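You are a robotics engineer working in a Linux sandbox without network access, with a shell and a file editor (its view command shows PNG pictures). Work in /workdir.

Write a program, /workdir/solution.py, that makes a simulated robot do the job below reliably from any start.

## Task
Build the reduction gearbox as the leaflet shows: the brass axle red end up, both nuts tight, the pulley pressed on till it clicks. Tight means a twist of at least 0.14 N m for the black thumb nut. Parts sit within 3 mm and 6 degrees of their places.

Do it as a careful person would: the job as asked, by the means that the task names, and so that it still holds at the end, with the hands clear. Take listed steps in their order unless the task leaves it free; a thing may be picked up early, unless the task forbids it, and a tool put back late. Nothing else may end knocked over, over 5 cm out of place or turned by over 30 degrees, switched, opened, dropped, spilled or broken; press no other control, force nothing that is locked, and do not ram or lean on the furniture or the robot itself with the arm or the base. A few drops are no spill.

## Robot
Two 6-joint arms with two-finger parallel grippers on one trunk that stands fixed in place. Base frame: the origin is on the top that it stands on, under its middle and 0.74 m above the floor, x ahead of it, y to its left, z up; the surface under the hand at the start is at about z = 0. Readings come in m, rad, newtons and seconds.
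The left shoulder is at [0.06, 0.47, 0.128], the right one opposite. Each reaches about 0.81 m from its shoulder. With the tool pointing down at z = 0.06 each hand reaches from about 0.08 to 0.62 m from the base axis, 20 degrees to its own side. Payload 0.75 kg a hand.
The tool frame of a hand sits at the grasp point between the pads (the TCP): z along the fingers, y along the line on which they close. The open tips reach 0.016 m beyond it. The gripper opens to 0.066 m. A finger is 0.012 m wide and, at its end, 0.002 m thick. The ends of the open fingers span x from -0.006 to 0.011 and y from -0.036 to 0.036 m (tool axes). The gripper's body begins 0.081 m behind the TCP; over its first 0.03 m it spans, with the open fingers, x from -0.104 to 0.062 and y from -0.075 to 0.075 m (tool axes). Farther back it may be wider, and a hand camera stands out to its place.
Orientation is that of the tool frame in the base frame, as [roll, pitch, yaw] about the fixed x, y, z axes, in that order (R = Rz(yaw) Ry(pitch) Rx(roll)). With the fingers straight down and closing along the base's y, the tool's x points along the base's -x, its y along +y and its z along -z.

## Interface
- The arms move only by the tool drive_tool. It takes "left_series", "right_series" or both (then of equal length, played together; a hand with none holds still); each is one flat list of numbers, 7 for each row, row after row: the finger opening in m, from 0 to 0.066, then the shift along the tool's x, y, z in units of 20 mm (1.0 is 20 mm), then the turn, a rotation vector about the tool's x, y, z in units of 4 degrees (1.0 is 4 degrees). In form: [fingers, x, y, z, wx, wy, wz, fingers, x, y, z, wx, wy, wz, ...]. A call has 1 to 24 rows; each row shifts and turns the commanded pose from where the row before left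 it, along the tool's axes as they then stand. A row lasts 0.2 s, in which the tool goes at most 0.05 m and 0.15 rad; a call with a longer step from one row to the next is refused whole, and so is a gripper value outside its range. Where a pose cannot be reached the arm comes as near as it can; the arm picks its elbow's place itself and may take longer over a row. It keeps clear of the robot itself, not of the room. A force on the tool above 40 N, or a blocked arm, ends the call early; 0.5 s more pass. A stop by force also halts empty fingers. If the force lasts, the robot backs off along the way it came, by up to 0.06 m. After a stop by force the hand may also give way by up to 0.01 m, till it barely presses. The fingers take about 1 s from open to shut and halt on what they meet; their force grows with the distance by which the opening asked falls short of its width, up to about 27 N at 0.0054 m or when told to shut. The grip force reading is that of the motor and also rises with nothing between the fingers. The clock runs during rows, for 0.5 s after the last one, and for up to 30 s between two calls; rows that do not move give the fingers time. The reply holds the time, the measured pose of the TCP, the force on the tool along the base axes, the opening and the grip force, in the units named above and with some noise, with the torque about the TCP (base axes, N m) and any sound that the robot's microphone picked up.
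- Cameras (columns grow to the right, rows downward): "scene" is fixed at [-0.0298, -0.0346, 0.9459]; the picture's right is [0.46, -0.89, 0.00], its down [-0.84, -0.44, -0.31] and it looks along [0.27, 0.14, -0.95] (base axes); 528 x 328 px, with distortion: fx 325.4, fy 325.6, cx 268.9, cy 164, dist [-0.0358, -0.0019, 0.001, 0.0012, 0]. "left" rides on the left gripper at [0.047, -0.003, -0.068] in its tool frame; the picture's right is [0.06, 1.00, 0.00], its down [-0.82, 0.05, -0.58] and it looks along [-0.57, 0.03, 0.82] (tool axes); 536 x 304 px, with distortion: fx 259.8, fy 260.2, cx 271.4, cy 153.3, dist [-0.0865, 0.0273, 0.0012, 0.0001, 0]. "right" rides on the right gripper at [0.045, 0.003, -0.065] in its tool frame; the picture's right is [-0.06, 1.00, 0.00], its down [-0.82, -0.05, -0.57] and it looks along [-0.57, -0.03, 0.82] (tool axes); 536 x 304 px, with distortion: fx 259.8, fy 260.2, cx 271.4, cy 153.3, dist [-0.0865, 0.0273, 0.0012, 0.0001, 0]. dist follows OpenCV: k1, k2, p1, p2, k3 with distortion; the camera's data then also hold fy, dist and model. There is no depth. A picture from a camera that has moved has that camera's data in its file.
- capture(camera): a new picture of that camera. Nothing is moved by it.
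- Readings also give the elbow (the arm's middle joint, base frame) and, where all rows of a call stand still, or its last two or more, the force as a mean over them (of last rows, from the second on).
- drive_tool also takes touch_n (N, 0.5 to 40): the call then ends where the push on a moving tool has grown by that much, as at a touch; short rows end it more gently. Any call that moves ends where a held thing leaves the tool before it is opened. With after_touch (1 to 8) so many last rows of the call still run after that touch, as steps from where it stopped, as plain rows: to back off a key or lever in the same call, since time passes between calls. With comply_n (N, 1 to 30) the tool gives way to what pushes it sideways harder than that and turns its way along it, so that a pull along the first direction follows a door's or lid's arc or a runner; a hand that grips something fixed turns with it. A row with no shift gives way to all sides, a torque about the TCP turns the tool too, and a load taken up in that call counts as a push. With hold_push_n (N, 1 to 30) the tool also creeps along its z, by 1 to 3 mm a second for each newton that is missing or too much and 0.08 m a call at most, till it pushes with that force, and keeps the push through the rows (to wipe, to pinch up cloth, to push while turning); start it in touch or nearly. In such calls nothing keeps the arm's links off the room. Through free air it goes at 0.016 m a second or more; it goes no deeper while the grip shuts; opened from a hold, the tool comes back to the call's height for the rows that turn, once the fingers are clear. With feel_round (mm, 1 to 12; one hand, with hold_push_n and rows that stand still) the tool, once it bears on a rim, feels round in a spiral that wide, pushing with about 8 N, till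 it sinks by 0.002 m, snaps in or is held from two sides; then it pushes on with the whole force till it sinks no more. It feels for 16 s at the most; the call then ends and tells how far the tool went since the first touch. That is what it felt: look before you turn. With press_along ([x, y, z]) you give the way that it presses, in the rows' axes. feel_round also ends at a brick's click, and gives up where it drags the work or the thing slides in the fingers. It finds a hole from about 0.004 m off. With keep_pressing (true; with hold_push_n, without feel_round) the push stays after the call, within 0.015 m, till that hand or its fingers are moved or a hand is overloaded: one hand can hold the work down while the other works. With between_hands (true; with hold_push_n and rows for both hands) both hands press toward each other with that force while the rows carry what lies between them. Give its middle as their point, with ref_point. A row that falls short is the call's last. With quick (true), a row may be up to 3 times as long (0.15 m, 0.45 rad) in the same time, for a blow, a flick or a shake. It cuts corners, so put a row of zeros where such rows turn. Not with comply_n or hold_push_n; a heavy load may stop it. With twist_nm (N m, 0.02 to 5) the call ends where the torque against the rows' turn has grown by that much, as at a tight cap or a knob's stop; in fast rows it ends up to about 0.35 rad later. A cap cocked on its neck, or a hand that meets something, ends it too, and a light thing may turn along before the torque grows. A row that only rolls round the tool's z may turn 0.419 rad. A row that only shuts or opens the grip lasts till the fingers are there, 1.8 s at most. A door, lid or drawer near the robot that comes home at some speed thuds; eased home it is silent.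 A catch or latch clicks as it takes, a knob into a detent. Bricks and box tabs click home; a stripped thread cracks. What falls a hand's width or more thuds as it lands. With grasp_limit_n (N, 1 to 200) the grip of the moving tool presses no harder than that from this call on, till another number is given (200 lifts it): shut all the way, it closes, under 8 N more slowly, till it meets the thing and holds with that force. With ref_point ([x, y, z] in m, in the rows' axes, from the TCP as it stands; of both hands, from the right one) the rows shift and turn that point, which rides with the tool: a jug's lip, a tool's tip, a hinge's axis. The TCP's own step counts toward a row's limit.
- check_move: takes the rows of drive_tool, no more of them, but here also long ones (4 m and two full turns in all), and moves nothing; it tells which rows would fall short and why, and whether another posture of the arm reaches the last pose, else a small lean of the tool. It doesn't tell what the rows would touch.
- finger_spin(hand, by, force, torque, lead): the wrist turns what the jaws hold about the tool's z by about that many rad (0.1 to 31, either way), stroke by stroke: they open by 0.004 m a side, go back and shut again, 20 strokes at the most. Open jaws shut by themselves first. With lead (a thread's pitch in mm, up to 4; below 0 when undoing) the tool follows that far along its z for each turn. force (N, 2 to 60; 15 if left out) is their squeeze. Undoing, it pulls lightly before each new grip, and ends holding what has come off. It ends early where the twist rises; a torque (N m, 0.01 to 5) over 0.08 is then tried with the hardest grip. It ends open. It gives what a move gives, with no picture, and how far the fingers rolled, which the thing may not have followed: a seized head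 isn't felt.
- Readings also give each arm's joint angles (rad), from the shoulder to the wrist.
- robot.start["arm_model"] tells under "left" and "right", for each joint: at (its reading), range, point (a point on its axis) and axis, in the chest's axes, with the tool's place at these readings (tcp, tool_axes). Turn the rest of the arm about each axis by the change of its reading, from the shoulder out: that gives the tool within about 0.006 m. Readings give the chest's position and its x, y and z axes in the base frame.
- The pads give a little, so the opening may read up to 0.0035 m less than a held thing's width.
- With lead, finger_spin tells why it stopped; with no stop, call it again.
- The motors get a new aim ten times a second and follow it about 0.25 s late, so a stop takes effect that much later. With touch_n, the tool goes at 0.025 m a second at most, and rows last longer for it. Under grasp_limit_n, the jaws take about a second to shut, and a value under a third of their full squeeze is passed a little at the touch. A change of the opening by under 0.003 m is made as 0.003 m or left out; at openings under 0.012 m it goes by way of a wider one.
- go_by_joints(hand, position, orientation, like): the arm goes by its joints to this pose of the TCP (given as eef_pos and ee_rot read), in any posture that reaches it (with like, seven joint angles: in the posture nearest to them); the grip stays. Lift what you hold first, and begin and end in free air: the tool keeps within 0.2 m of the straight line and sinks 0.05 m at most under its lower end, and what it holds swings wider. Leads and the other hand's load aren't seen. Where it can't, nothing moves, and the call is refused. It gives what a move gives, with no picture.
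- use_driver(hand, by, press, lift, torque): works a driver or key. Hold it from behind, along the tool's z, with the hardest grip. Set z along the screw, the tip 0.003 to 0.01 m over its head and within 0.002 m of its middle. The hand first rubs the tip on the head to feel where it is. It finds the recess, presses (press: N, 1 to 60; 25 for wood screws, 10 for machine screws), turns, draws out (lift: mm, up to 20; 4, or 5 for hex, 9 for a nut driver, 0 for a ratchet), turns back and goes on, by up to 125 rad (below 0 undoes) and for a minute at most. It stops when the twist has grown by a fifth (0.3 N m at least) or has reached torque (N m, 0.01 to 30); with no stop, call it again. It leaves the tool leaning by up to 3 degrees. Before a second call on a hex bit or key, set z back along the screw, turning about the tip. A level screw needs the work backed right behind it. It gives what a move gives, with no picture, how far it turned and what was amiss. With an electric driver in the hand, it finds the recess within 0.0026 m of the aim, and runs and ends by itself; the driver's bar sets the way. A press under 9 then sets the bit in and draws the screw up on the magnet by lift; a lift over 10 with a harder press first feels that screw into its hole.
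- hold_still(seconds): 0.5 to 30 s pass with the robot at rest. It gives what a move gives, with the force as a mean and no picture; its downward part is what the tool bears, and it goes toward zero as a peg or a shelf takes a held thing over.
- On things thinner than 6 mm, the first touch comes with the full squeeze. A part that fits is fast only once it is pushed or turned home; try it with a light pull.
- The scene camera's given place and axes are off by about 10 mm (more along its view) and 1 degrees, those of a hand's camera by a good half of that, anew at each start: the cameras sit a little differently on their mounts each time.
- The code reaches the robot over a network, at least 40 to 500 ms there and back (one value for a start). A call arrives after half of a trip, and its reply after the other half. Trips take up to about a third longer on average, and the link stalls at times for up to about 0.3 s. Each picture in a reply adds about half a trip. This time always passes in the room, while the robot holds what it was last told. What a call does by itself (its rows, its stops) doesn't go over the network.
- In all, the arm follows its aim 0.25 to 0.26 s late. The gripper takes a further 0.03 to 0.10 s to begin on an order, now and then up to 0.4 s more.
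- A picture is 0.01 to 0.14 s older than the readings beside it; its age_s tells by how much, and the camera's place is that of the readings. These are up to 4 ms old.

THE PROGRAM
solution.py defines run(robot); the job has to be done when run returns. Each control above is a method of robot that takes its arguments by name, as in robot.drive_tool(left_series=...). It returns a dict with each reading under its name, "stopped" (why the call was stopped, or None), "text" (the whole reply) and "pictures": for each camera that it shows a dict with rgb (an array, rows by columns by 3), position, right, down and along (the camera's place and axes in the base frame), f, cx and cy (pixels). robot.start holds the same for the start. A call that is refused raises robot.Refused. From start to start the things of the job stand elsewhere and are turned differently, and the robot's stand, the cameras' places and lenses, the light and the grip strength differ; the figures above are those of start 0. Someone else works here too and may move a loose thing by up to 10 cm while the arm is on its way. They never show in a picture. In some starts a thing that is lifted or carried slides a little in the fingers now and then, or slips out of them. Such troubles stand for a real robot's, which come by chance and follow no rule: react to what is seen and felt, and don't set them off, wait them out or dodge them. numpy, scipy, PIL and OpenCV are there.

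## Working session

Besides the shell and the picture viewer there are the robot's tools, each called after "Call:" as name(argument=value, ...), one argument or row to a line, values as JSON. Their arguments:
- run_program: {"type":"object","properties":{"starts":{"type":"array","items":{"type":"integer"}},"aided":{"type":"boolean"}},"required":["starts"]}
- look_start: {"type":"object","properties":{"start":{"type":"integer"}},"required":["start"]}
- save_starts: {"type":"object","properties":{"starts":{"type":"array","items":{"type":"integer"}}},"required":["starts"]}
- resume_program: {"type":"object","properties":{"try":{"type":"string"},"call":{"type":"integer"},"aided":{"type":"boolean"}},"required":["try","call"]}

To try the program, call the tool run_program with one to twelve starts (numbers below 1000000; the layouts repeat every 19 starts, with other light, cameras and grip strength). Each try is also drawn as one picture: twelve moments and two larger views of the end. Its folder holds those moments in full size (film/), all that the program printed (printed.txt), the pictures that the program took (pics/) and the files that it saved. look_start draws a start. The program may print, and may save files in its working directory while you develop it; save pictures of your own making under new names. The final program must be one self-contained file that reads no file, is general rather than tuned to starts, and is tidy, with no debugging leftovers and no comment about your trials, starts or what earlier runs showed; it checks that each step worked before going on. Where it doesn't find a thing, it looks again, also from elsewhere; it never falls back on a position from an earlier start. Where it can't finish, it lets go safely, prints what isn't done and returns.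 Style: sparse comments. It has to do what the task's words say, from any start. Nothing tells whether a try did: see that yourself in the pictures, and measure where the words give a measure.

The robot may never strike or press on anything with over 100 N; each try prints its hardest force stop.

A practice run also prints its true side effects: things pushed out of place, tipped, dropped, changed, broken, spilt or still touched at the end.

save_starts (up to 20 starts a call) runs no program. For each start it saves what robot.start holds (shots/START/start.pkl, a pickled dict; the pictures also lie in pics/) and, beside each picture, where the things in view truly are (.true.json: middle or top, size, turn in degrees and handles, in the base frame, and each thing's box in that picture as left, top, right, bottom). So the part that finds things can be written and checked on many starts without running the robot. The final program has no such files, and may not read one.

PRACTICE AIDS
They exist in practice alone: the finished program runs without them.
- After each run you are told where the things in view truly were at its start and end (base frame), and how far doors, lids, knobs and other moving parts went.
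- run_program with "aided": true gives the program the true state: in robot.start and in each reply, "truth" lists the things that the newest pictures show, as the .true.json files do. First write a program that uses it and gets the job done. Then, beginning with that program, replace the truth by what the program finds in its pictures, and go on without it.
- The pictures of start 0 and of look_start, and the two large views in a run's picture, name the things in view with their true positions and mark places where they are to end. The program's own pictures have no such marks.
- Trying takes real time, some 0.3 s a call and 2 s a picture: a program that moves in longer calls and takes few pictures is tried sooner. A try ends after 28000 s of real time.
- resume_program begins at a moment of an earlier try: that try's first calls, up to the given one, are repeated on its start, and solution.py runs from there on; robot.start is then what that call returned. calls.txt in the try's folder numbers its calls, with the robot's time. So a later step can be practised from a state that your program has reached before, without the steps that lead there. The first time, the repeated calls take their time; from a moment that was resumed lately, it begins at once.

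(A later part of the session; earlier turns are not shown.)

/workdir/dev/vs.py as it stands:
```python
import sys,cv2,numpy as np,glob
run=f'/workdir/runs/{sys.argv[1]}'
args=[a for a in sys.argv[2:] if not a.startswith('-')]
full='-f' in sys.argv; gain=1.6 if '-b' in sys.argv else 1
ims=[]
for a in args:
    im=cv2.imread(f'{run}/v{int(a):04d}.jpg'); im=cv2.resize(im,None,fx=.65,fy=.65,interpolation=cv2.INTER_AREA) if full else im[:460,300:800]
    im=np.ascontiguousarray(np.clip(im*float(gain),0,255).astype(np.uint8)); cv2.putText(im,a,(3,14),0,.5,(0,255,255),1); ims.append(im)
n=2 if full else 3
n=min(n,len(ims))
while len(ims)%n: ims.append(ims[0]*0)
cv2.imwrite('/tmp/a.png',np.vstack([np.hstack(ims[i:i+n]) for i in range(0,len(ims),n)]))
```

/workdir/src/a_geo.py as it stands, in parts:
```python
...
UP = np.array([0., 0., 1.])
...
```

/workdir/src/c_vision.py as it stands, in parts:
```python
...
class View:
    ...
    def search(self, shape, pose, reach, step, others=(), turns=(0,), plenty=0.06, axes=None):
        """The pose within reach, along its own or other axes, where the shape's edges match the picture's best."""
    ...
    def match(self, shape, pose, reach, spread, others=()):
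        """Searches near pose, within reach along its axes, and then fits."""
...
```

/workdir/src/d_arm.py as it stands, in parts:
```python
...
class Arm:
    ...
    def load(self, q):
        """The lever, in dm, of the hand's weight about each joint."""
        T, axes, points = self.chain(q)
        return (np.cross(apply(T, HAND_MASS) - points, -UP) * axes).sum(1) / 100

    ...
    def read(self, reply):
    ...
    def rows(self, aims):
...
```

```bash
cd /workdir; cat > dev/t_rel.py <<'E'
import sys,re,glob,numpy as np
np.set_printoptions(precision=1,suppress=True,linewidth=200)
kind=sys.argv[1]
for f in sorted(sum([glob.glob(f'/workdir/runs/{r}_start*/printed.txt') for r in sys.argv[2:]],[])):
    on=False;rows=[];held=None;bears=[]
    for l in open(f):
        if '=== plan' in l: on=f"kind='{kind}'" in l
        if not on: continue
        v=re.findall(r'\[([^\]]*)\]',l)
        if '=== deliver' in l: rows.append(v[-1]); held=None
        if '] held' in l and 'true [' in l: held=(np.array(v[3].split(),float),np.array(v[4].split(','),float),float(re.search(r'foot (-?\d+)',l).group(1)),int(v[0]))
        if '] bed' in l and held and 'true [' in l and held[3]==int(v[0]):
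            e,t=np.array(v[2].split(),float),np.array(v[3].split(','),float); s=l.split()
            rows.append(f"({s[2]},{s[3]}) {(held[0]-e)-np.r_[held[1]-t,held[2]]} bz{e[2]:.1f}")
        if ' bear' in l: bears.append(v[1].split()[-1])
    if rows: print(f.split('/')[-2],*rows,'\n      ',' '.join(bears[:22]))
E
python dev/t_rel.py 'bridge plate' 028 031 033; python dev/vs.py 033_start29 536; cp /tmp/a.png /tmp/b.png;  python - <<'E'
import cv2,numpy as np
ims=[cv2.imread(f'/workdir/runs/033_start29/v{n:04d}.jpg') for n in (533,536,538,540)]
cv2.imwrite('/tmp/a.png',cv2.resize(np.vstack([np.hstack(ims[:2]),np.hstack(ims[2:])]),None,fx=.85,fy=.85,interpolation=cv2.INTER_AREA))
E
```

```text
028_start0  1.4  0.3  1.8 -0.4  1.1  1.6 (0.79,0.27) [-0.5  0.4  0.9] bz0.3 (0.63,0.31) [-1.7  0.2  2.2] bz-0.2 (0.96,0.06) [-1.6  0.1  1.4] bz0.1 
       84.2 78.7 69.9 68.7 68.7 68.9 68.9 67.5 67.5
028_start4  1.1  0.5  1.4 -0.   1.3 -0.3 (0.85,0.13) [-0.1 -1.2  1.3] bz-0.6 (0.78,0.19) [-1.1 -0.7  2.2] bz-0.2 (0.97,0.02) [ 0.2 -1.9  1.1] bz0.0 
       82. 76.2 68. 68.1
028_start9 -1.3  0.2  1.8  0.   0.9 -0.1 (0.71,0.24) [-0.1  1.4  3.1] bz-1.9 (0.71,0.24) [-1.6  1.   3.5] bz-2.2 (0.94,0.06) [-0.2  1.8  2.7] bz-1.4 
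       85.1 83.6 83.6 76.8 70.3 70.2 70.1 69.8 69.3 68.4 68.5
031_start1 -1.1  0.6  1.1 -0.1  1.2  0.5 (0.60,0.16) [0.3 0.2 1.7] bz-0.9 (0.55,0.18) [-0.2  0.3  2.9] bz-0.4 (0.49,0.03) [0.5 0.9 2. ] bz-0.3 
       82.7 77.8 71. 68.7 68.7 68.6 68.5 68.5
031_start10 1.1 0.4 1.5 0.  1.3 2.9 (0.77,0.18) [0.3 0.6 1.3] bz-0.1 (0.63,0.24) [0.5 1.1 2.4] bz-1.1 (0.61,0.06) [0.2 1.3 1.4] bz-0.7 
       84.8 81.9 80.1 76.8 73.1 69.7 68.7 68.5 68.6 68.5 68.3 68.3
031_start11 -1.   0.1  2.   0.1  0.8 -0.1 (0.58,0.25) [-1.   0.3  0.8] bz0.3 (0.55,0.24) [-0.8 -0.4 -0.1] bz-0.2 (0.67,0.03) [-0.9  0.4  0.9] bz-0.1 
       84.2 80.2 75.5 72.3 68. 68.
031_start12 -1.4  0.5  1.3 -0.1  1.3 -2.7 (0.68,0.24) [ 1.4  0.4 -1.7] bz2.8 (0.61,0.23) [-0.1  0.7 -1.5] bz2.7 (0.89,0.05) [ 0.3  0.5 -0.1] bz1.9 
       85.6 80.1 76.6 74.2 65.3
031_start2  1.   0.4  1.5  0.2  1.  -0.7 (0.74,0.22) [-0.7  0.1 -0.2] bz1.5 (0.80,0.21) [0.5 0.1 0.5] bz0.9 (0.87,0.05) [-0.4  0.3  1.3] bz0.6 
       81.7 75.6 70.1 67.1 67.1
031_start5 -1.1  0.4  1.6 -0.4  1.3  2.1 (0.61,0.23) [ 0.3 -0.6  2.5] bz-0.9 (0.59,0.24) [0.7 0.6 2.4] bz-0.9 (0.97,0.02) [ 0.3 -0.7  2.6] bz-0.9 
       87.1 87.1 84.7 81.1 75.6 75.5 70.6 69.3 69.3 69.2 69. 68.9 68.7 68.8
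031_start6 -1.3  0.2  1.9 -0.   1.2 -0.1 (0.62,0.16) [0.5 0.1 1.3] bz0.5 (0.76,0.13) [1.  0.1 1.9] bz0.8 (0.92,0.05) [0.3 0.6 0.5] bz1.0 
       86. 82.5 81.5 81.5 81.2 81.1 73.3 69.4 67.4 67.4
031_start7 -1.   0.4  1.6 -0.2  0.9  0.6 (0.81,0.20) [-0.5 -0.5  0.9] bz0.4 (0.76,0.23) [0.6 1.2 1.4] bz-0.2 (0.87,0.03) [0.7 0.3 1.4] bz-0.1 
       83.2 79.6 75.4 67.8 67.8
031_start8 -0.2  0.2  1.8 -0.4  1.3  2.  (0.81,0.14) [-0.6  1.1  1.6] bz0.1 (0.69,0.22) [-0.4  1.6  1.7] bz0.3 (0.44,0.05) [0.7 1.3 1.6] bz0.3 
       82.4 80.2 73.9 68.7 68. 68.1
033_start22 -1.4  0.5  1.4  0.2  1.3 -1.8 (0.63,0.17) [-1.6 -0.2  1.5] bz0.2 (0.62,0.21) [-0.2  1.1 -0.2] bz2.2 (0.94,0.05) [ 0.3 -0.2 -0.6] bz1.7 
       81.2 75. 69.3 66.
033_start29 1.1 0.4 1.5 0.  1.3 2.9 (0.75,0.17) [0.7 1.5 3. ] bz-1.4 (0.65,0.18) [1.5 2.5 2.6] bz-1.3 (0.45,0.06) [0.1 1.8 1.9] bz-0.6 1.1 0.4 1.5 0.  1.3 2.9 (0.81,0.18) [ 0.7  0.7 18. ] bz-1.3 (0.77,0.22) [1.8 2.5 3.7] bz-1.7 (0.54,0.03) [0.2 2.1 2.4] bz-1.5 
       87. 86.7 83.3 83.2 83.2 83.1 82.9 82.6
033_start32 -1.1  0.6  1.2 -0.   1.2  0.2 (0.64,0.29) [0.1 0.4 0.8] bz-0.0 (0.83,0.24) [-0.7  0.6  1. ] bz0.4 (0.68,0.03) [-0.1  0.3  0.2] bz0.5 
       86. 85.3 82.4 82.4 82. 72.2 67.2 67.2
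033_start33  1.2  0.6  1.2  0.1  1.2 -0.6 (0.73,0.25) [ 0.3 -0.2  0.6] bz1.2 (0.81,0.17) [ 0.8 -0.7  1. ] bz0.7 (0.89,0.03) [ 0.2 -0.7  0.9] bz0.6 
       81.8 76.2 67.6 67.6
033_start34  1.1  0.6  1.2 -0.1  1.6  2.6 (0.70,0.26) [0.5 0.7 2.4] bz-1.0 (0.73,0.27) [2.  0.9 1.2] bz-0.8 (0.79,0.02) [0.7 1.1 0.3] bz-0.4 
       87.2 86.1 86.1 78.6 75.7 75.5 70. 68.2 68.2
033_start35 -0.9  0.1  2.  -0.2  0.8  0.6 (0.79,0.19) [0.5 0.1 1. ] bz0.1 (0.72,0.22) [0.3 0.6 1.9] bz-0.3 (0.61,0.05) [-0.7  1.3  1.5] bz-0.2 
       84.5 77.3 71.8 68.5 68.5
033_start36 -1.1  0.5  1.3 -0.2  1.4  2.3 (0.54,0.12) [ 2.6 -0.3  1. ] bz1.4 (0.57,0.15) [ 0.6 -1.2 -0.2] bz1.2 (0.69,0.02) [1.8 0.5 0.8] bz1.2 
       85.5 80.5 78.5 78.3 74.1 72. 69.9 67.
033_start37  1.1  0.5  1.4  0.   1.  -0.4 (0.79,0.26) [-0.5 -0.6  0.7] bz0.1 (0.75,0.27) [-0.9  0.   0.7] bz0.2 (0.98,0.06) [-0.7 -0.6  2. ] bz0.3 
       81.9 74.5 68.2 68.2
```

View /tmp/a.png

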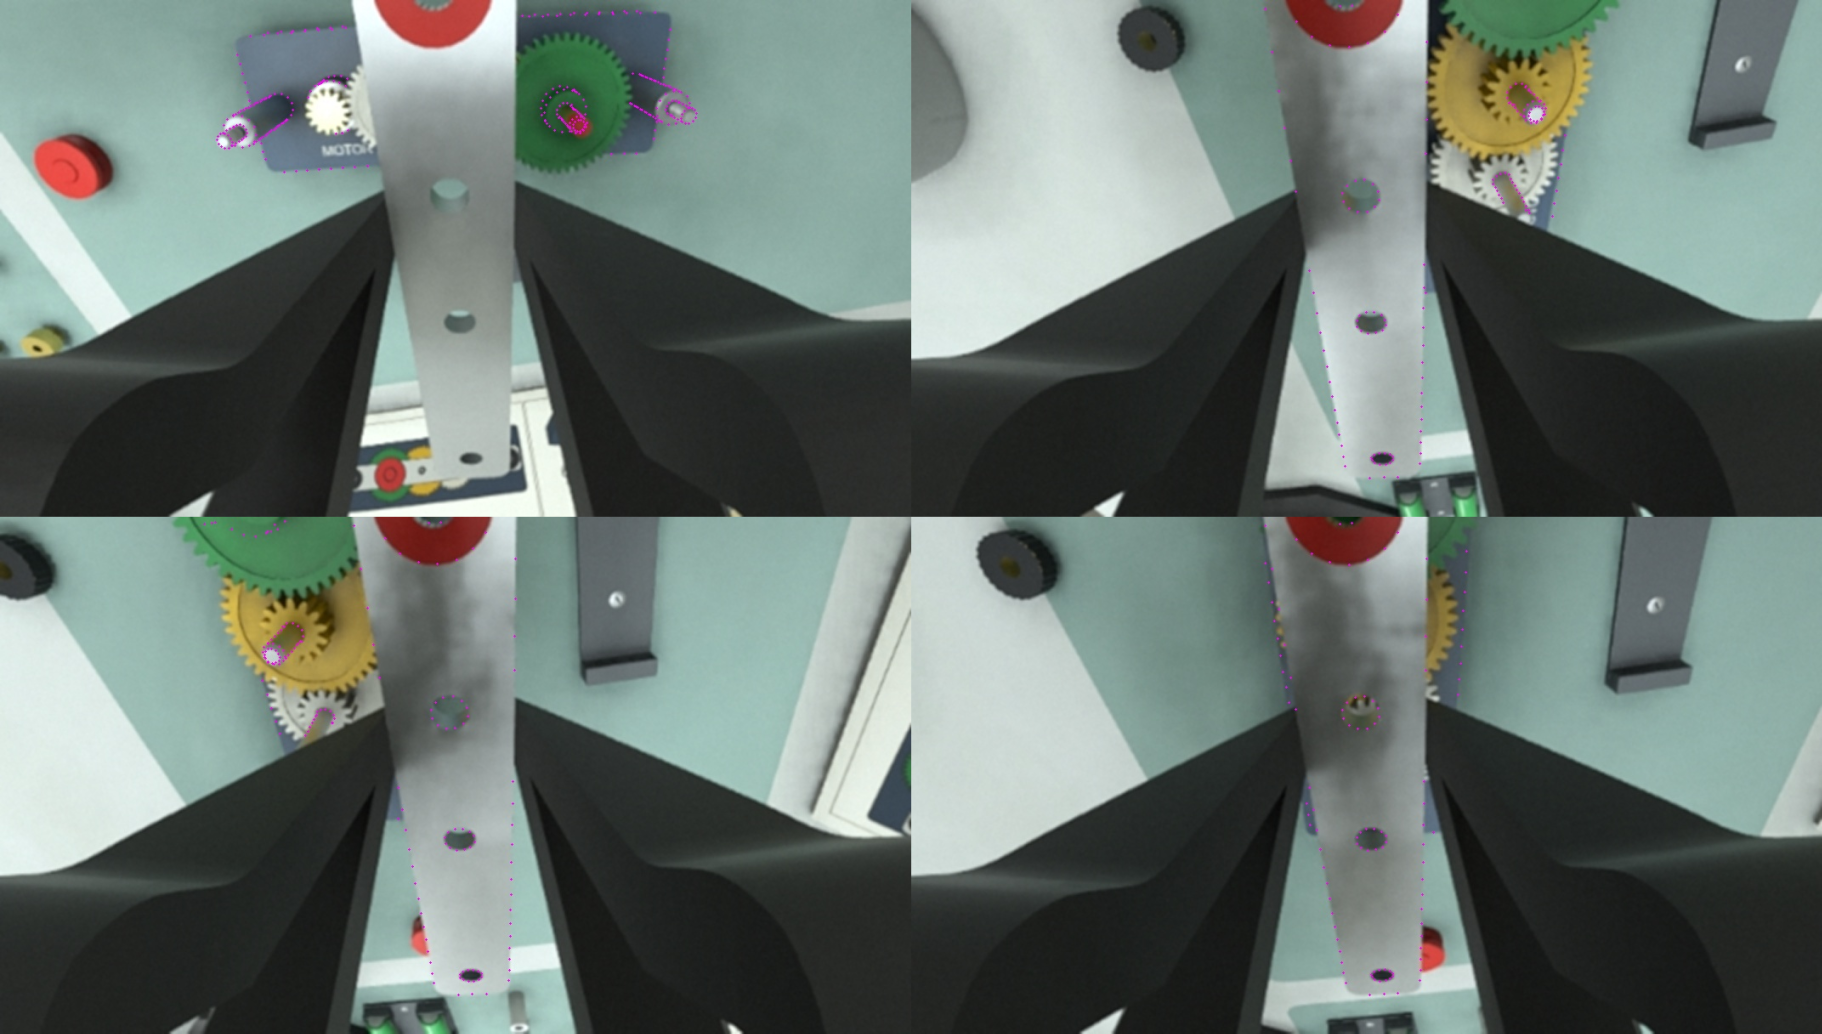

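```bash
cd /workdir; for f in runs/028_start*/printed.txt runs/031_start*/printed.txt runs/033_start*/printed.txt; do awk '/=== plan/{f=0} /=== plan Step\(kind=.bridge/{f=1} f' $f | grep -E "\] bed|=== deliver" | head -5 | python -c "
import sys,re
o=[]
for l in sys.stdin:
    v=re.findall(r'\[([^\]]*)\]',l)
    o.append('q5='+v[-1].split()[-1] if 'deliver' in l else v[1].split()[-1])
if o: print('$f'.split('/')[1],*o)"; done; python - <<'E'
import pickle
f=open('/workdir/runs/033_start29/log.pkl','rb')
for i in range(566):
    n,k,q,dt=pickle.load(f)
    if i in(533,536,538,540,556,561,565):
        print(i,[(t['name'][:8],t['centre'],t['yaw'],t['tilt']) for t in q['truth'] if any(s in t['name'] for s in('bed','bridge','axle'))])
E
```

```text
028_start0 0.2 q5=1.6 -0.2 -0.2 0.1
028_start4 0.1 q5=-0.3 0.5 -0.3 -0.1
028_start9 -0.1 q5=-0.1 0.2 0.4 -0.3
031_start1 -0.4 q5=0.5 -0.2 -0.2 -0.
031_start10 0. q5=2.9 0.2 0.1 -0.2
031_start11 0.3 q5=-0.1 1.1 0.2 -0.2
031_start12 -0.4 q5=-2.7 1. -0.1 -0.2
031_start2 -0.1 q5=-0.7 -1.1 -0.2 0.2
031_start5 0. q5=2.1 0.3 0.3 -0.1
031_start6 -0.2 q5=-0.1 0.8 -0.1 -0.5
031_start7 -0.1 q5=0.6 -0.1 0.1 -0.1
031_start8 0. q5=2. 1.8 -0.3 -0.1
033_start22 0.3 q5=-1.8 0.3 -0.6 0.2
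033_start29 -0.2 q5=2.9 1.9 -0.3 -0.2
033_start32 0.2 q5=0.2 -0.9 -0. 0.1
033_start33 -0.2 q5=-0.6 -0.6 -0.1 0.2
033_start34 -0.1 q5=2.6 1. -0.2 -0.1
033_start35 -0.1 q5=0.6 -1.8 0.1 0.2
033_start36 -0.1 q5=2.3 0.1 -0.9 0.2
033_start37 0.3 q5=-0.4 -0.7 0.1 -0.
533 [('gearbox ', [0.256, -0.061, 0.041], 82.0, 0), ('short st', [0.257, -0.054, 0.049], 128.0, 2), ('long out', [0.263, -0.019, 0.055], -72.0, 2), ('bridge p', [0.257, -0.061, 0.157], 172.0, 5)]
536 [('gearbox ', [0.256, -0.061, 0.041], 82.0, 0), ('short st', [0.253, -0.086, 0.049], 16.0, 0), ('short st', [0.257, -0.054, 0.049], 128.0, 2), ('long out', [0.263, -0.019, 0.055], -72.0, 2), ('bridge p', [0.211, -0.057, 0.11], 82.0, 1)]
538 [('gearbox ', [0.256, -0.061, 0.041], 82.0, 0), ('short st', [0.253, -0.086, 0.049], 16.0, 0), ('short st', [0.257, -0.054, 0.049], 128.0, 2), ('long out', [0.263, -0.019, 0.055], -72.0, 2), ('bridge p', [0.301, -0.069, 0.107], 83.0, 0)]
540 [('gearbox ', [0.256, -0.061, 0.041], 82.0, 0), ('short st', [0.257, -0.054, 0.049], 128.0, 2), ('long out', [0.263, -0.019, 0.055], -72.0, 2), ('bridge p', [0.255, -0.063, 0.096], 83.0, 0)]
556 [('gearbox ', [0.256, -0.061, 0.041], 82.0, 0), ('short st', [0.257, -0.054, 0.049], 128.0, 2), ('long out', [0.263, -0.018, 0.055], -72.0, 2), ('bridge p', [0.253, -0.063, 0.161], 173.0, 15)]
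561 [('gearbox ', [0.256, -0.061, 0.041], 82.0, 0), ('short st', [0.253, -0.086, 0.049], 16.0, 0), ('short st', [0.257, -0.054, 0.049], 128.0, 2), ('long out', [0.263, -0.018, 0.055], -72.0, 2), ('bridge p', [0.21, -0.056, 0.111], 81.0, 10)]
565 [('gearbox ', [0.256, -0.061, 0.041], 82.0, 0), ('short st', [0.253, -0.086, 0.049], 16.0, 0), ('short st', [0.257, -0.054, 0.049], 128.0, 2), ('long out', [0.263, -0.018, 0.055], -72.0, 2), ('bridge p', [0.255, -0.062, 0.095], 83.0, 1)]
```

```bash
cd /workdir; awk '/=== plan/{f=0} /=== plan Step\(kind=.brass/{f=1} f' runs/033_start36/printed.txt | cut -c1-140 | grep -v "settled\|sees" | head -50;  awk -F'[][]' '$2>=540 && $2<=585' runs/033_start32/printed.txt | cut -c1-150 | head -24
```

```text
[233] === plan Step(kind='brass axle', x=42.2, seat=22, low=22, mouth=34) brass axle 0.00 left lean 8.00 [-0.9 -0.1  2.4  0.   0.7 -0.1]
[244] shut 4.70 27.60 [ 1.2 -1.2  0.1]
[246] held 4.70 0.66 0.81 moved [-0.1 -0.3 -0. ] up [-6.6  0.1] est [224.2 251.3  38.2] true [228, 249] foot 38 tilt 3
[246] === deliver 0.01 22 [-1.3  0.3  1.7  0.1  1.  -0.6]
[251] held 4.70 0.64 0.80 moved [-0.4 -0.  -0.1] up [-6.1  0.1] est [174.5  44.6  99.8] true [177, 42] foot 99 tilt 2
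[251] bed 0.79 0.33 [-0.6 -0.5  0.3  0.1  0.1  0. ] at [215.5  40.2   0.3] true [216, 38] foot 0 tilt 0
[253] held 4.70 0.63 0.81 moved [ 0.4 -0.   0. ] up [-6.5  0.1] est [172.8  47.7  51.6] true [176, 45] foot 51 tilt 2
[253] bed 0.83 0.18 [ 0.2  0.1  0.1  0.   0.  -0. ] at [215.3  40.1   0.4] true [216, 38] foot 0 tilt 0
[255] held 4.70 0.58 0.81 moved [-0.3  0.1 -0.2] up [-6.1  0. ] est [173.4  48.1  41.2] true [176, 46] foot 40 tilt 2
[255] bed 0.82 0.17 [-0.1 -0.1 -0.  -0.   0.  -0. ] at [215.4  40.2   0.4] true [216, 38] foot 0 tilt 0
[255] hover [0. 0.] [1.  0.9 6.7]
[256] hover [0. 0.] [0.2 0.5 6.8]
[257] hover [0. 0.] [-0.9 -0.1  6.8]
[258] hover [0. 0.] [-0.7 -0.5  6.8]
[260]   bear 4 0 to 33 [ 0.4 -0.3 34. ] [-1.4  3.7  7.5] 
[261]   bear 4 0 to 31.54 [ 0.   0.1 34.1] [-1.9  4.  10.1] 
[262]   bear 5 1 to 31.54 [-1.3  1.4 33.4] [-1.4  2.6  9.4] 
[263]   bear 9 1.50 to 31.54 [ 0.5 -0.1 31.9] [-1.5  2.6 11.3] 
[264]   bear 4 0 to 29.41 [-0.2  0.3 31.9] [-1.9  2.5  8.6] 
[265]   bear 5 1 to 29.41 [-0.1  0.5 31.6] [-1.3  3.1  9. ] 
[266]   bear 9 1.50 to 29.41 [-0.3  1.  30.8] [-1.3  1.4 10.7] 
[267]   bear 4 0 to 28.30 [-0.4  1.  30.8] [-0.7  0.8  9.3] 
[268]   bear 5 1 to 28.30 [-0.3  0.6 30.7] [-1.1  1.4  6.4] 
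[269]   bear 9 1.50 to 28.30 [-0.2  0.3 30. ] [-2.   3.5 12.4] 
[270]   bear 4 0 to 27.53 [-0.4  0.9 30.2] [-1.4  2.9  7.9] 
[271]   bear 5 1 to 27.53 [-1.   1.7 29.9] [-1.   1.5  8.2] 
[272]   bear 7 1.50 to 27.53 [-0.5  1.5 29.5] [-0.   0.7 11.4] 
[273]   bear 9 2 to 27.53 [ 3.  -0.9 27.3] [-2.   1.7 12.1] 
[274]   bear 4 0 to 24.77 [ 1.6 -0.3 27.4] [-2.4  3.5  8.6] 
[275]   bear 5 1 to 24.77 [-0.5  1.4 27.4] [-0.9  2.3  8.8] 
[276]   bear 7 1.50 to 24.77 [ 0.2  0.9 27. ] [-1.2  2.1 10.6] 
[277]   bear 9 2 to 24.77 [ 0.5  0.7 25.9] [-1.4  1.5 10.1] 
[278]   bear 4 0 to 23.43 [ 0.3  0.9 26. ] [-1.2  1.  10. ] 
[279]   bear 5 1 to 23.43 [-0.3  1.1 26. ] [-1.1  1.9  7.9] 
[280]   bear 7 1.50 to 23.43 [ 0.2  0.1 25.4] [-1.1  2.2  8. ] 
[281]   bear 9 2 to 23.43 [-0.5 -1.4 23.9] [-1.5  2.   9.8] 
[282]   bear 4 0 to 21.41 [-0.6 -1.1 24. ] [-0.9  4.7  8.2] 
[283]   bear 5 1 to 21.41 [-0.5  0.5 24. ] [-1.2  2.2  8.7] 
[284]   bear 7 1.50 to 21.41 [ 0.8 -0.1 23.1] [-1.   1.4 11. ] 
[285]   bear 4 0.00 to 21.15 [ 0.8 -0.1 23.1] [-1.9  2.7  7.1] 
[292] bed 0.84 0.83 [ 0.3  0.7  0.3  0.2  0.  -0. ] at [215.   39.6   0.3] true [217, 38] foot 0 tilt 0
[292] inspect brass axle 0.83 0.80 [0.  0.1 0. ] or 0.84 [ 0.1 -0.1  0.8] true [175, 47] foot 22 tilt 1
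[540] sees thumb nut 0.84 1.00 [-0.1  0.5  0.9  0.1  0.  -0.1] in tool [-0.4 -0.8 37. ] true [143, -22] foot 0 tilt 0
[541] settled 0 [-0.3  0.6 -0.2] [-0.2 -1.7 -0.8]
[542] sees thumb nut 0.86 1.00 [-0.1 -0.7  0.9  0.1  0.  -0. ] in tool [ 1.3 -1.  24.4] true [143, -22] foot 0 tilt 0
[545] settled 2 [-0.3  0.4 -0.5] [-0.4  0.2 -0.3]
[546] sees thumb nut 0.91 1.00 [ 0.2  0.1  1.1  0.1  0.  -0. ] in tool [ 0.6 -0.5 19.1] true [143, -22] foot 0 tilt 0
[547] shut 20.40 26.40 [-0.3 -0.8 -0.5]
[549] held 20.40 0.96 0.72 moved [ 0.5 -0.1 10.2] up [-1.4  0.1] est [146.5 -19.6  24.8] true [143, -23] foot 6 tilt 2
[550] TROUBLE the part slipped out of the fingers ['stopped in row 1 (right hand): the held thing left the tool; the commanded pose is now the measure
[556] search thumb nut [(np.float64(0.66), 'lying thumb nut', array([389.,  55.,   0.]), 1.81), (np.float64(0.63), 'thumb nut', array([154., -51.,   0
[559] search thumb nut [(np.float64(0.66), 'lying thumb nut', array([622.,  78.,   0.]), 1.79), (np.float64(0.65), 'thumb nut', array([694., 156.,   0
[564] search thumb nut [(np.float64(0.64), 'lying thumb nut', array([ 612., -108.,    0.]), 1.5), (np.float64(0.58), 'thumb nut', array([ 628., -117.,
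[568] search thumb nut [(np.float64(0.72), 'lying thumb nut', array([ 605., -128.,    0.]), 1.46), (np.float64(0.44), 'lying thumb nut', array([413., 
[572] search thumb nut [(np.float64(0.71), 'thumb nut', array([155., -50.,   0.]), 0.0), (np.float64(0.6), 'lying thumb nut', array([ 230., -312.,    
[576] search thumb nut [(np.float64(0.79), 'thumb nut', array([155., -50.,   0.]), 0.0), (np.float64(0.71), 'thumb nut', array([156., -50.,   0.]), 0.
[576] === plan Step(kind='thumb nut', x=-84.0, seat=73, low=78, mouth=81) thumb nut 0.21 right lean 0.00 [ 1.3  0.4  1.7 -0.   1.  -0.1]
[581] sees thumb nut 0.70 1.00 [-1.  -1.1 -0.7 -0.   0.  -0.1] in tool [ -0.3  -0.2 130.3] true [151, -54] foot 0 tilt 180
[583] settled 0 [-0.3 -2.2 -2.3] [-0.1 -0.4 -0.8]
[584] sees thumb nut 0.78 1.00 [-0.1  0.6 -1.6 -0.3 -0.   0.8] in tool [-2.1  0.  39.3] true [151, -54] foot 0 tilt 180
[585] settled 0 [ 0.6  1.  -0.7] [-0.1 -0.1 -0.4]
```

```bash
cd /workdir; awk -F'[][]' '$2>=586 && $2<=760' runs/033_start32/printed.txt | grep -v "settled\|hover\|\] bed\|\] nut" | cut -c1-170 | head -48; python - <<'E'
import pickle,cv2,numpy as np
f=open('/workdir/runs/033_start32/log.pkl','rb')
last=None
for i in range(883):
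    n,k,q,dt=pickle.load(f)
    if i>860 and q.get('pictures'):
        print(i,[(t['centre'],t['yaw'],t['tilt'],t['foot_top_z']) for t in q['truth'] if 'black thumb' in t['name']])
ims=[cv2.imread(f'/workdir/runs/033_start32/v{n:04d}.jpg')[:400,250:800] for n in (542,584,877)]
cv2.imwrite('/tmp/a.png',np.hstack(ims))
E
```

```text
[586] sees thumb nut 0.78 1.00 [ 0.2 -0.5 -1.6 -0.3  0.1  0.4] in tool [ 1.7  0.1 26.3] true [151, -54] foot 0 tilt 180
[590] sees thumb nut 0.72 1.00 [ 0.   0.5 -1.5 -0.3  0.2 -0.2] in tool [-0.5 -0.2 21.9] true [151, -54] foot 0 tilt 180
[591] shut 20.70 26.10 [-0.1 -0.7 -0.1]
[593] held 20.70 0.75 0.76 moved [-0.1  0.1  0.5] up [-0.2  0. ] est [154.2 -50.7  31.2] true [151, -54] foot 33 tilt 180
[593] === deliver 0.00 78 [ 0.9  0.5  1.3 -0.   1.4  0.1]
[593] span [np.float64(-2.9)] [np.float64(2.9000000000000052)]
[597] held 20.70 0.74 0.75 moved [-0.2 -0.2  0.3] up [-0.  -0.2] est [342.1 -78.6 115. ] true [338, -83] foot 117 tilt 180
[599] held 20.70 0.78 0.75 moved [-0.1  0.1  0.3] up [-0.6 -0.1] est [340.7 -79.9  95.8] true [337, -84] foot 98 tilt 180
[601] held 20.70 0.75 0.75 moved [-0.1 -0.   0.2] up [-0.3 -0.3] est [341.  -79.5  89.7] true [338, -84] foot 92 tilt 179
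[606]   bear 4 0 to 80 [-1.1 -0.1 75.6] [-1.4 -2.2  0.8] 
[607] turned [-0.7  0.2 74.7] [-1.9 -2.4  4. ]
[608] pull [-0.4 -0.2 74.5] [ 2.4  3.3 -2.7]
[609] pull [-0.4 -0.1 74.5] [ 2.5  3.9 -8.7]
[616] stroke 5.79 False 0 21.40 [ 0.  -1.1 -0.5] [-0.04, 0.05, 0.02] 
[622] stroke 5.79 False 0 21.10 [-0.7 -1.3  0. ] [-0.08, 0.11, 0.03] 
[629] stroke 5.78 False 0 21.40 [ 0.1 -0.1  0.9] [-0.03, 0.03, 0.04] 
[636] stroke 5.78 False 0 21.40 [ 1.2  1.6 -0.4] [-0.01, -0.04, 0.03] 
[641] stroke 5.79 False 0 21.10 [ 1.5  0.8 -1. ] [-0.02, 0.06, 0.07] 
[647] stroke 1.87 False 0 21.40 [-0.6 -1.7 -0.1] [-0.04, 0.02, 0.06] 
[654] stroke 4.51 True 0 20.70 [-0.2  0.   1.2] [-0.03, 0.13, -0.2] ['stopped in row 18 (right hand): the torque grew by the amount asked; the commanded pose is now the m
[664] stroke 0.34 True 1 20.70 [-0.3  1.   0.2] [-0.11, 0.06, 0.0] ['stopped in row 14 (right hand): the torque grew by the amount asked; the commanded pose is now the me
[673] stroke 0.03 True 2 20.70 [0.1 1.3 2.6] [-0.05, 0.04, -0.2] ['stopped in row 3 (right hand): the torque grew by the amount asked; the commanded pose is now the measu
[681] inspect thumb nut 0.59 1.00 [ 0.3  0.2 -2.2] or 0.57 [ 0.2  0.4 -1.2] true [339, -84] foot 73 tilt 180
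[681] === plan Step(kind='thumb nut', x=84.0, seat=73, low=78, mouth=81) thumb nut 0.21 left lean 0.00 [-0.9  0.2  2.1 -0.   0.9 -0.4]
[684] sees thumb nut 0.80 1.00 [ 0.4 -0.3 -0.2  0.   0.   0.1] in tool [ -1.3   2.3 129.7] true [263, 188] foot 0 tilt 0
[687] sees thumb nut 0.68 1.00 [ 0.2 -0.2  0.4 -0.  -0.1  0. ] in tool [-2.5 -0.  38.6] true [263, 188] foot 0 tilt 0
[689] sees thumb nut 0.69 1.00 [-0.3 -0.   0.7 -0.1 -0.2 -0.1] in tool [ 0.6  1.4 24.4] true [263, 188] foot 0 tilt 0
[691] sees thumb nut 0.69 1.00 [ 0.2  0.3  0.6 -0.1 -0.1  0. ] in tool [-1.2 -0.4 20.3] true [263, 188] foot 0 tilt 0
[692] shut 20.70 25.70 [ 0.5 -0.5 -0. ]
[694] held 20.70 0.84 0.80 moved [ 0.6 -0.   0.2] up [ 0.1 -0. ] est [265.8 190.1  36.4] true [264, 187] foot 36 tilt 0
[694] === deliver 0.12 78 [-1.   0.4  1.5 -0.   1.3 -0.1]
[694] span [np.float64(-2.9)] [np.float64(2.9000000000000052)]
[696] TROUBLE the part slipped out of the fingers ['stopped in row 5 (left hand): the held thing left the tool; the commanded pose is now the measured one']
[702] search thumb nut [(np.float64(0.96), 'lying thumb nut', array([274., 128.,   0.]), 1.32), (np.float64(0.66), 'lying thumb nut', array([578.,  48.,   0.]), 1.42), (n
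[705] search thumb nut [(np.float64(0.94), 'lying thumb nut', array([275., 128.,   0.]), 1.31), (np.float64(0.84), 'lying thumb nut', array([275., 128.,   0.]), 1.31), (n
[709] search thumb nut [(np.float64(0.56), 'lying thumb nut', array([274., 128.,   0.]), 1.33), (np.float64(0.5), 'thumb nut', array([276., 133.,   0.]), -0.0), (np.float
[709] === plan Step(kind='thumb nut', x=84.0, seat=73, low=78, mouth=81) lying thumb nut 0.49 left lean 35.00 [-0.8  0.2  2.2 -1.   0.7  1.8]
[713] sees lying thumb nut 0.74 1.00 [-2.4 -0.5 -0.1  0.   0.1 -0. ] in tool [  6.    0.8 153.9] true [273, 127] foot -1 tilt 90
[716] sees lying thumb nut 0.69 1.00 [ 0.7 -0.2  0.3  0.   0.1 -0.3] in tool [25.9 -0.6 45. ] true [273, 127] foot -1 tilt 90
[718] sees lying thumb nut 0.78 1.00 [ 0.7  0.   0.4  0.   0.1 -0.1] in tool [10.6  2.2 24.2] true [273, 127] foot -1 tilt 90
[720] sees lying thumb nut 0.73 1.00 [0.  0.  0.6 0.  0.2 0.2] in tool [ 8.8  0.4 20.2] true [273, 127] foot -1 tilt 90
[721] shut 20.70 26.00 [ 0.2 -0.2  0. ]
[723] held 20.70 0.75 0.86 moved [0.1 0.1 0. ] up [47.   0.2] est [274.  121.5  45.3] true [273, 127] foot 32 tilt 90
[723] === lay down thumb nut 2.41 [223.9  26.1  13. ]
[727] held 20.70 0.68 0.86 moved [ 0.  -0.   0.2] up [46.5  0.1] est [231.   33.   17.7] true [229, 30] foot 17 tilt 163
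[728] set down [230.8  30.1   2.6] [-0.6 -2.2  4.2]
[732] === plan Step(kind='thumb nut', x=84.0, seat=73, low=78, mouth=81) thumb nut 1.14 left lean 0.00 [-1.2  0.5  1.5 -0.   1.1 -1.2]
[736] sees thumb nut 0.76 1.00 [ 0.3  0.3 -0.9  0.1 -0.1  0.7] in tool [  0.8  -1.1 131.2] true [228, 27] foot 0 tilt 180
862 [([0.288, 0.075, 0.079], 150.0, 180, [0.073, 0.085]), ([0.339, -0.085, 0.079], 118.0, 180, [0.073, 0.085])]
877 [([0.288, 0.075, 0.079], 150.0, 180, [0.073, 0.085]), ([0.339, -0.085, 0.079], 118.0, 180, [0.073, 0.085])]
```

View /tmp/a.png

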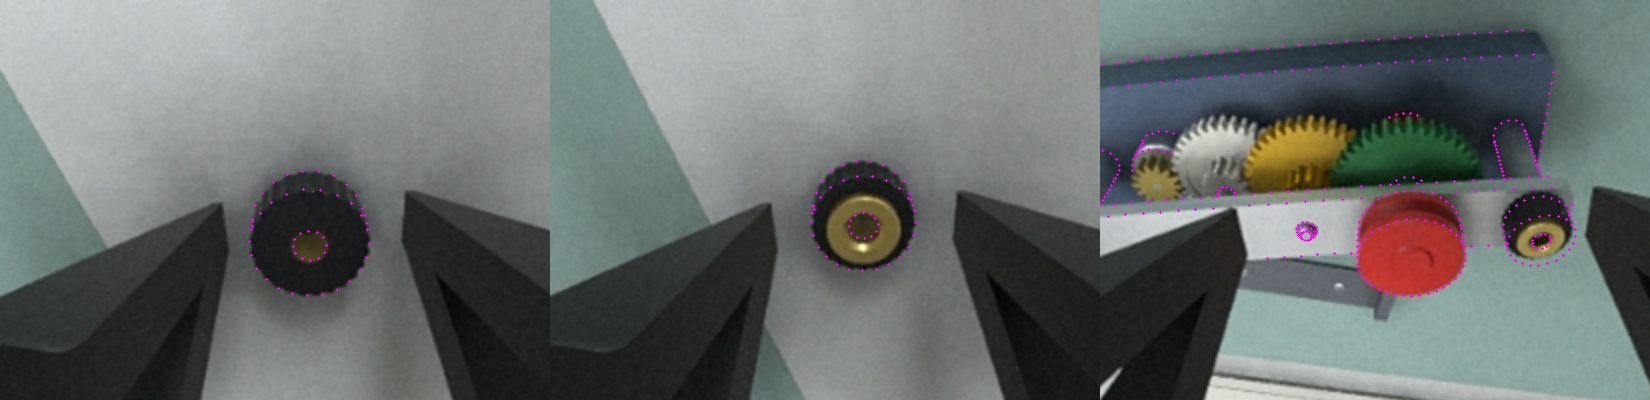

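```bash
cd /workdir; cat > dev/t_drop.py <<'E'
import sys,re,glob,pickle
for d in sorted(glob.glob('/workdir/runs/0*_start*')):
    try: f=open(d+'/log.pkl','rb')
    except Exception: continue
    txt=open(d+'/printed.txt').read()
    if not re.search('slipped|not in the fingers|left the tool|slid in',txt): continue
    ev=[];kind=None
    for l in txt.split('\n'):
        m=re.search(r"plan Step\(kind='([a-z ]+)'",l)
        if m: kind=m.group(1)
        m=re.match(r'\[(\d+)\] (TROUBLE|GAVE UP).*(slipped|not in the fingers|slid in)',l)
        if m: ev.append([int(m.group(1)),kind,m.group(3)[:6],None])
        m=re.search(r'\] sees .*true (\[.*)',l)
        if m and ev and ev[-1][3] is None: ev[-1][3]=m.group(1) if ev[-1][1]==kind else 'went on'
    print(d.split('/')[-1],ev)
E
python dev/t_drop.py | cut -c1-330; python - <<'E'
import pickle
st=pickle.load(open('/workdir/shots/0/start.pkl','rb')); print(st['arm_model']['left']['range'])
E
```

```text
024_start6 []
025_start0 [[151, 'steel axle', 'slippe', '[230, 285] foot 4 tilt 0']]
025_start1 [[958, 'thumb nut', 'slippe', None]]
025_start13 [[840, 'thumb nut', 'slippe', '[263, 188] foot 0 tilt 0']]
025_start2 [[424, 'white gear', 'slippe', None]]
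025_start9 [[300, 'brass axle', 'slippe', None]]
026_start2 [[89, 'motor', 'not in', '[177, 426] foot 0 tilt 0'], [122, 'motor', 'not in', '[177, 426] foot 0 tilt 0'], [158, 'motor', 'not in', '[177, 426] foot 0 tilt 0'], [191, 'motor', 'not in', None]]
026_start9 [[255, 'long collar', 'not in', None]]
028_start0 [[148, 'steel axle', 'slippe', '[224, 85] foot -1 tilt 90']]
028_start9 [[434, 'yellow gear', 'slippe', '[50, 131] foot 0 tilt 0'], [843, 'thumb nut', 'slippe', 'went on']]
031_start5 [[160, 'steel axle', 'slippe', '[163, 298] foot -1 tilt 90'], [294, 'steel axle', 'slippe', '[230, 285] foot 4 tilt 1']]
033_start32 [[550, 'thumb nut', 'slippe', '[151, -54] foot 0 tilt 180'], [696, 'thumb nut', 'slippe', '[273, 127] foot -1 tilt 90']]
[[-3.05433, 3.05433], [-1.81514, 1.22173], [0.0, 0.0], [0.03491, 3.10669], [-3.05433, 3.05433], [-1.8326, 2.19911], [-3.05433, 3.05433]]
```

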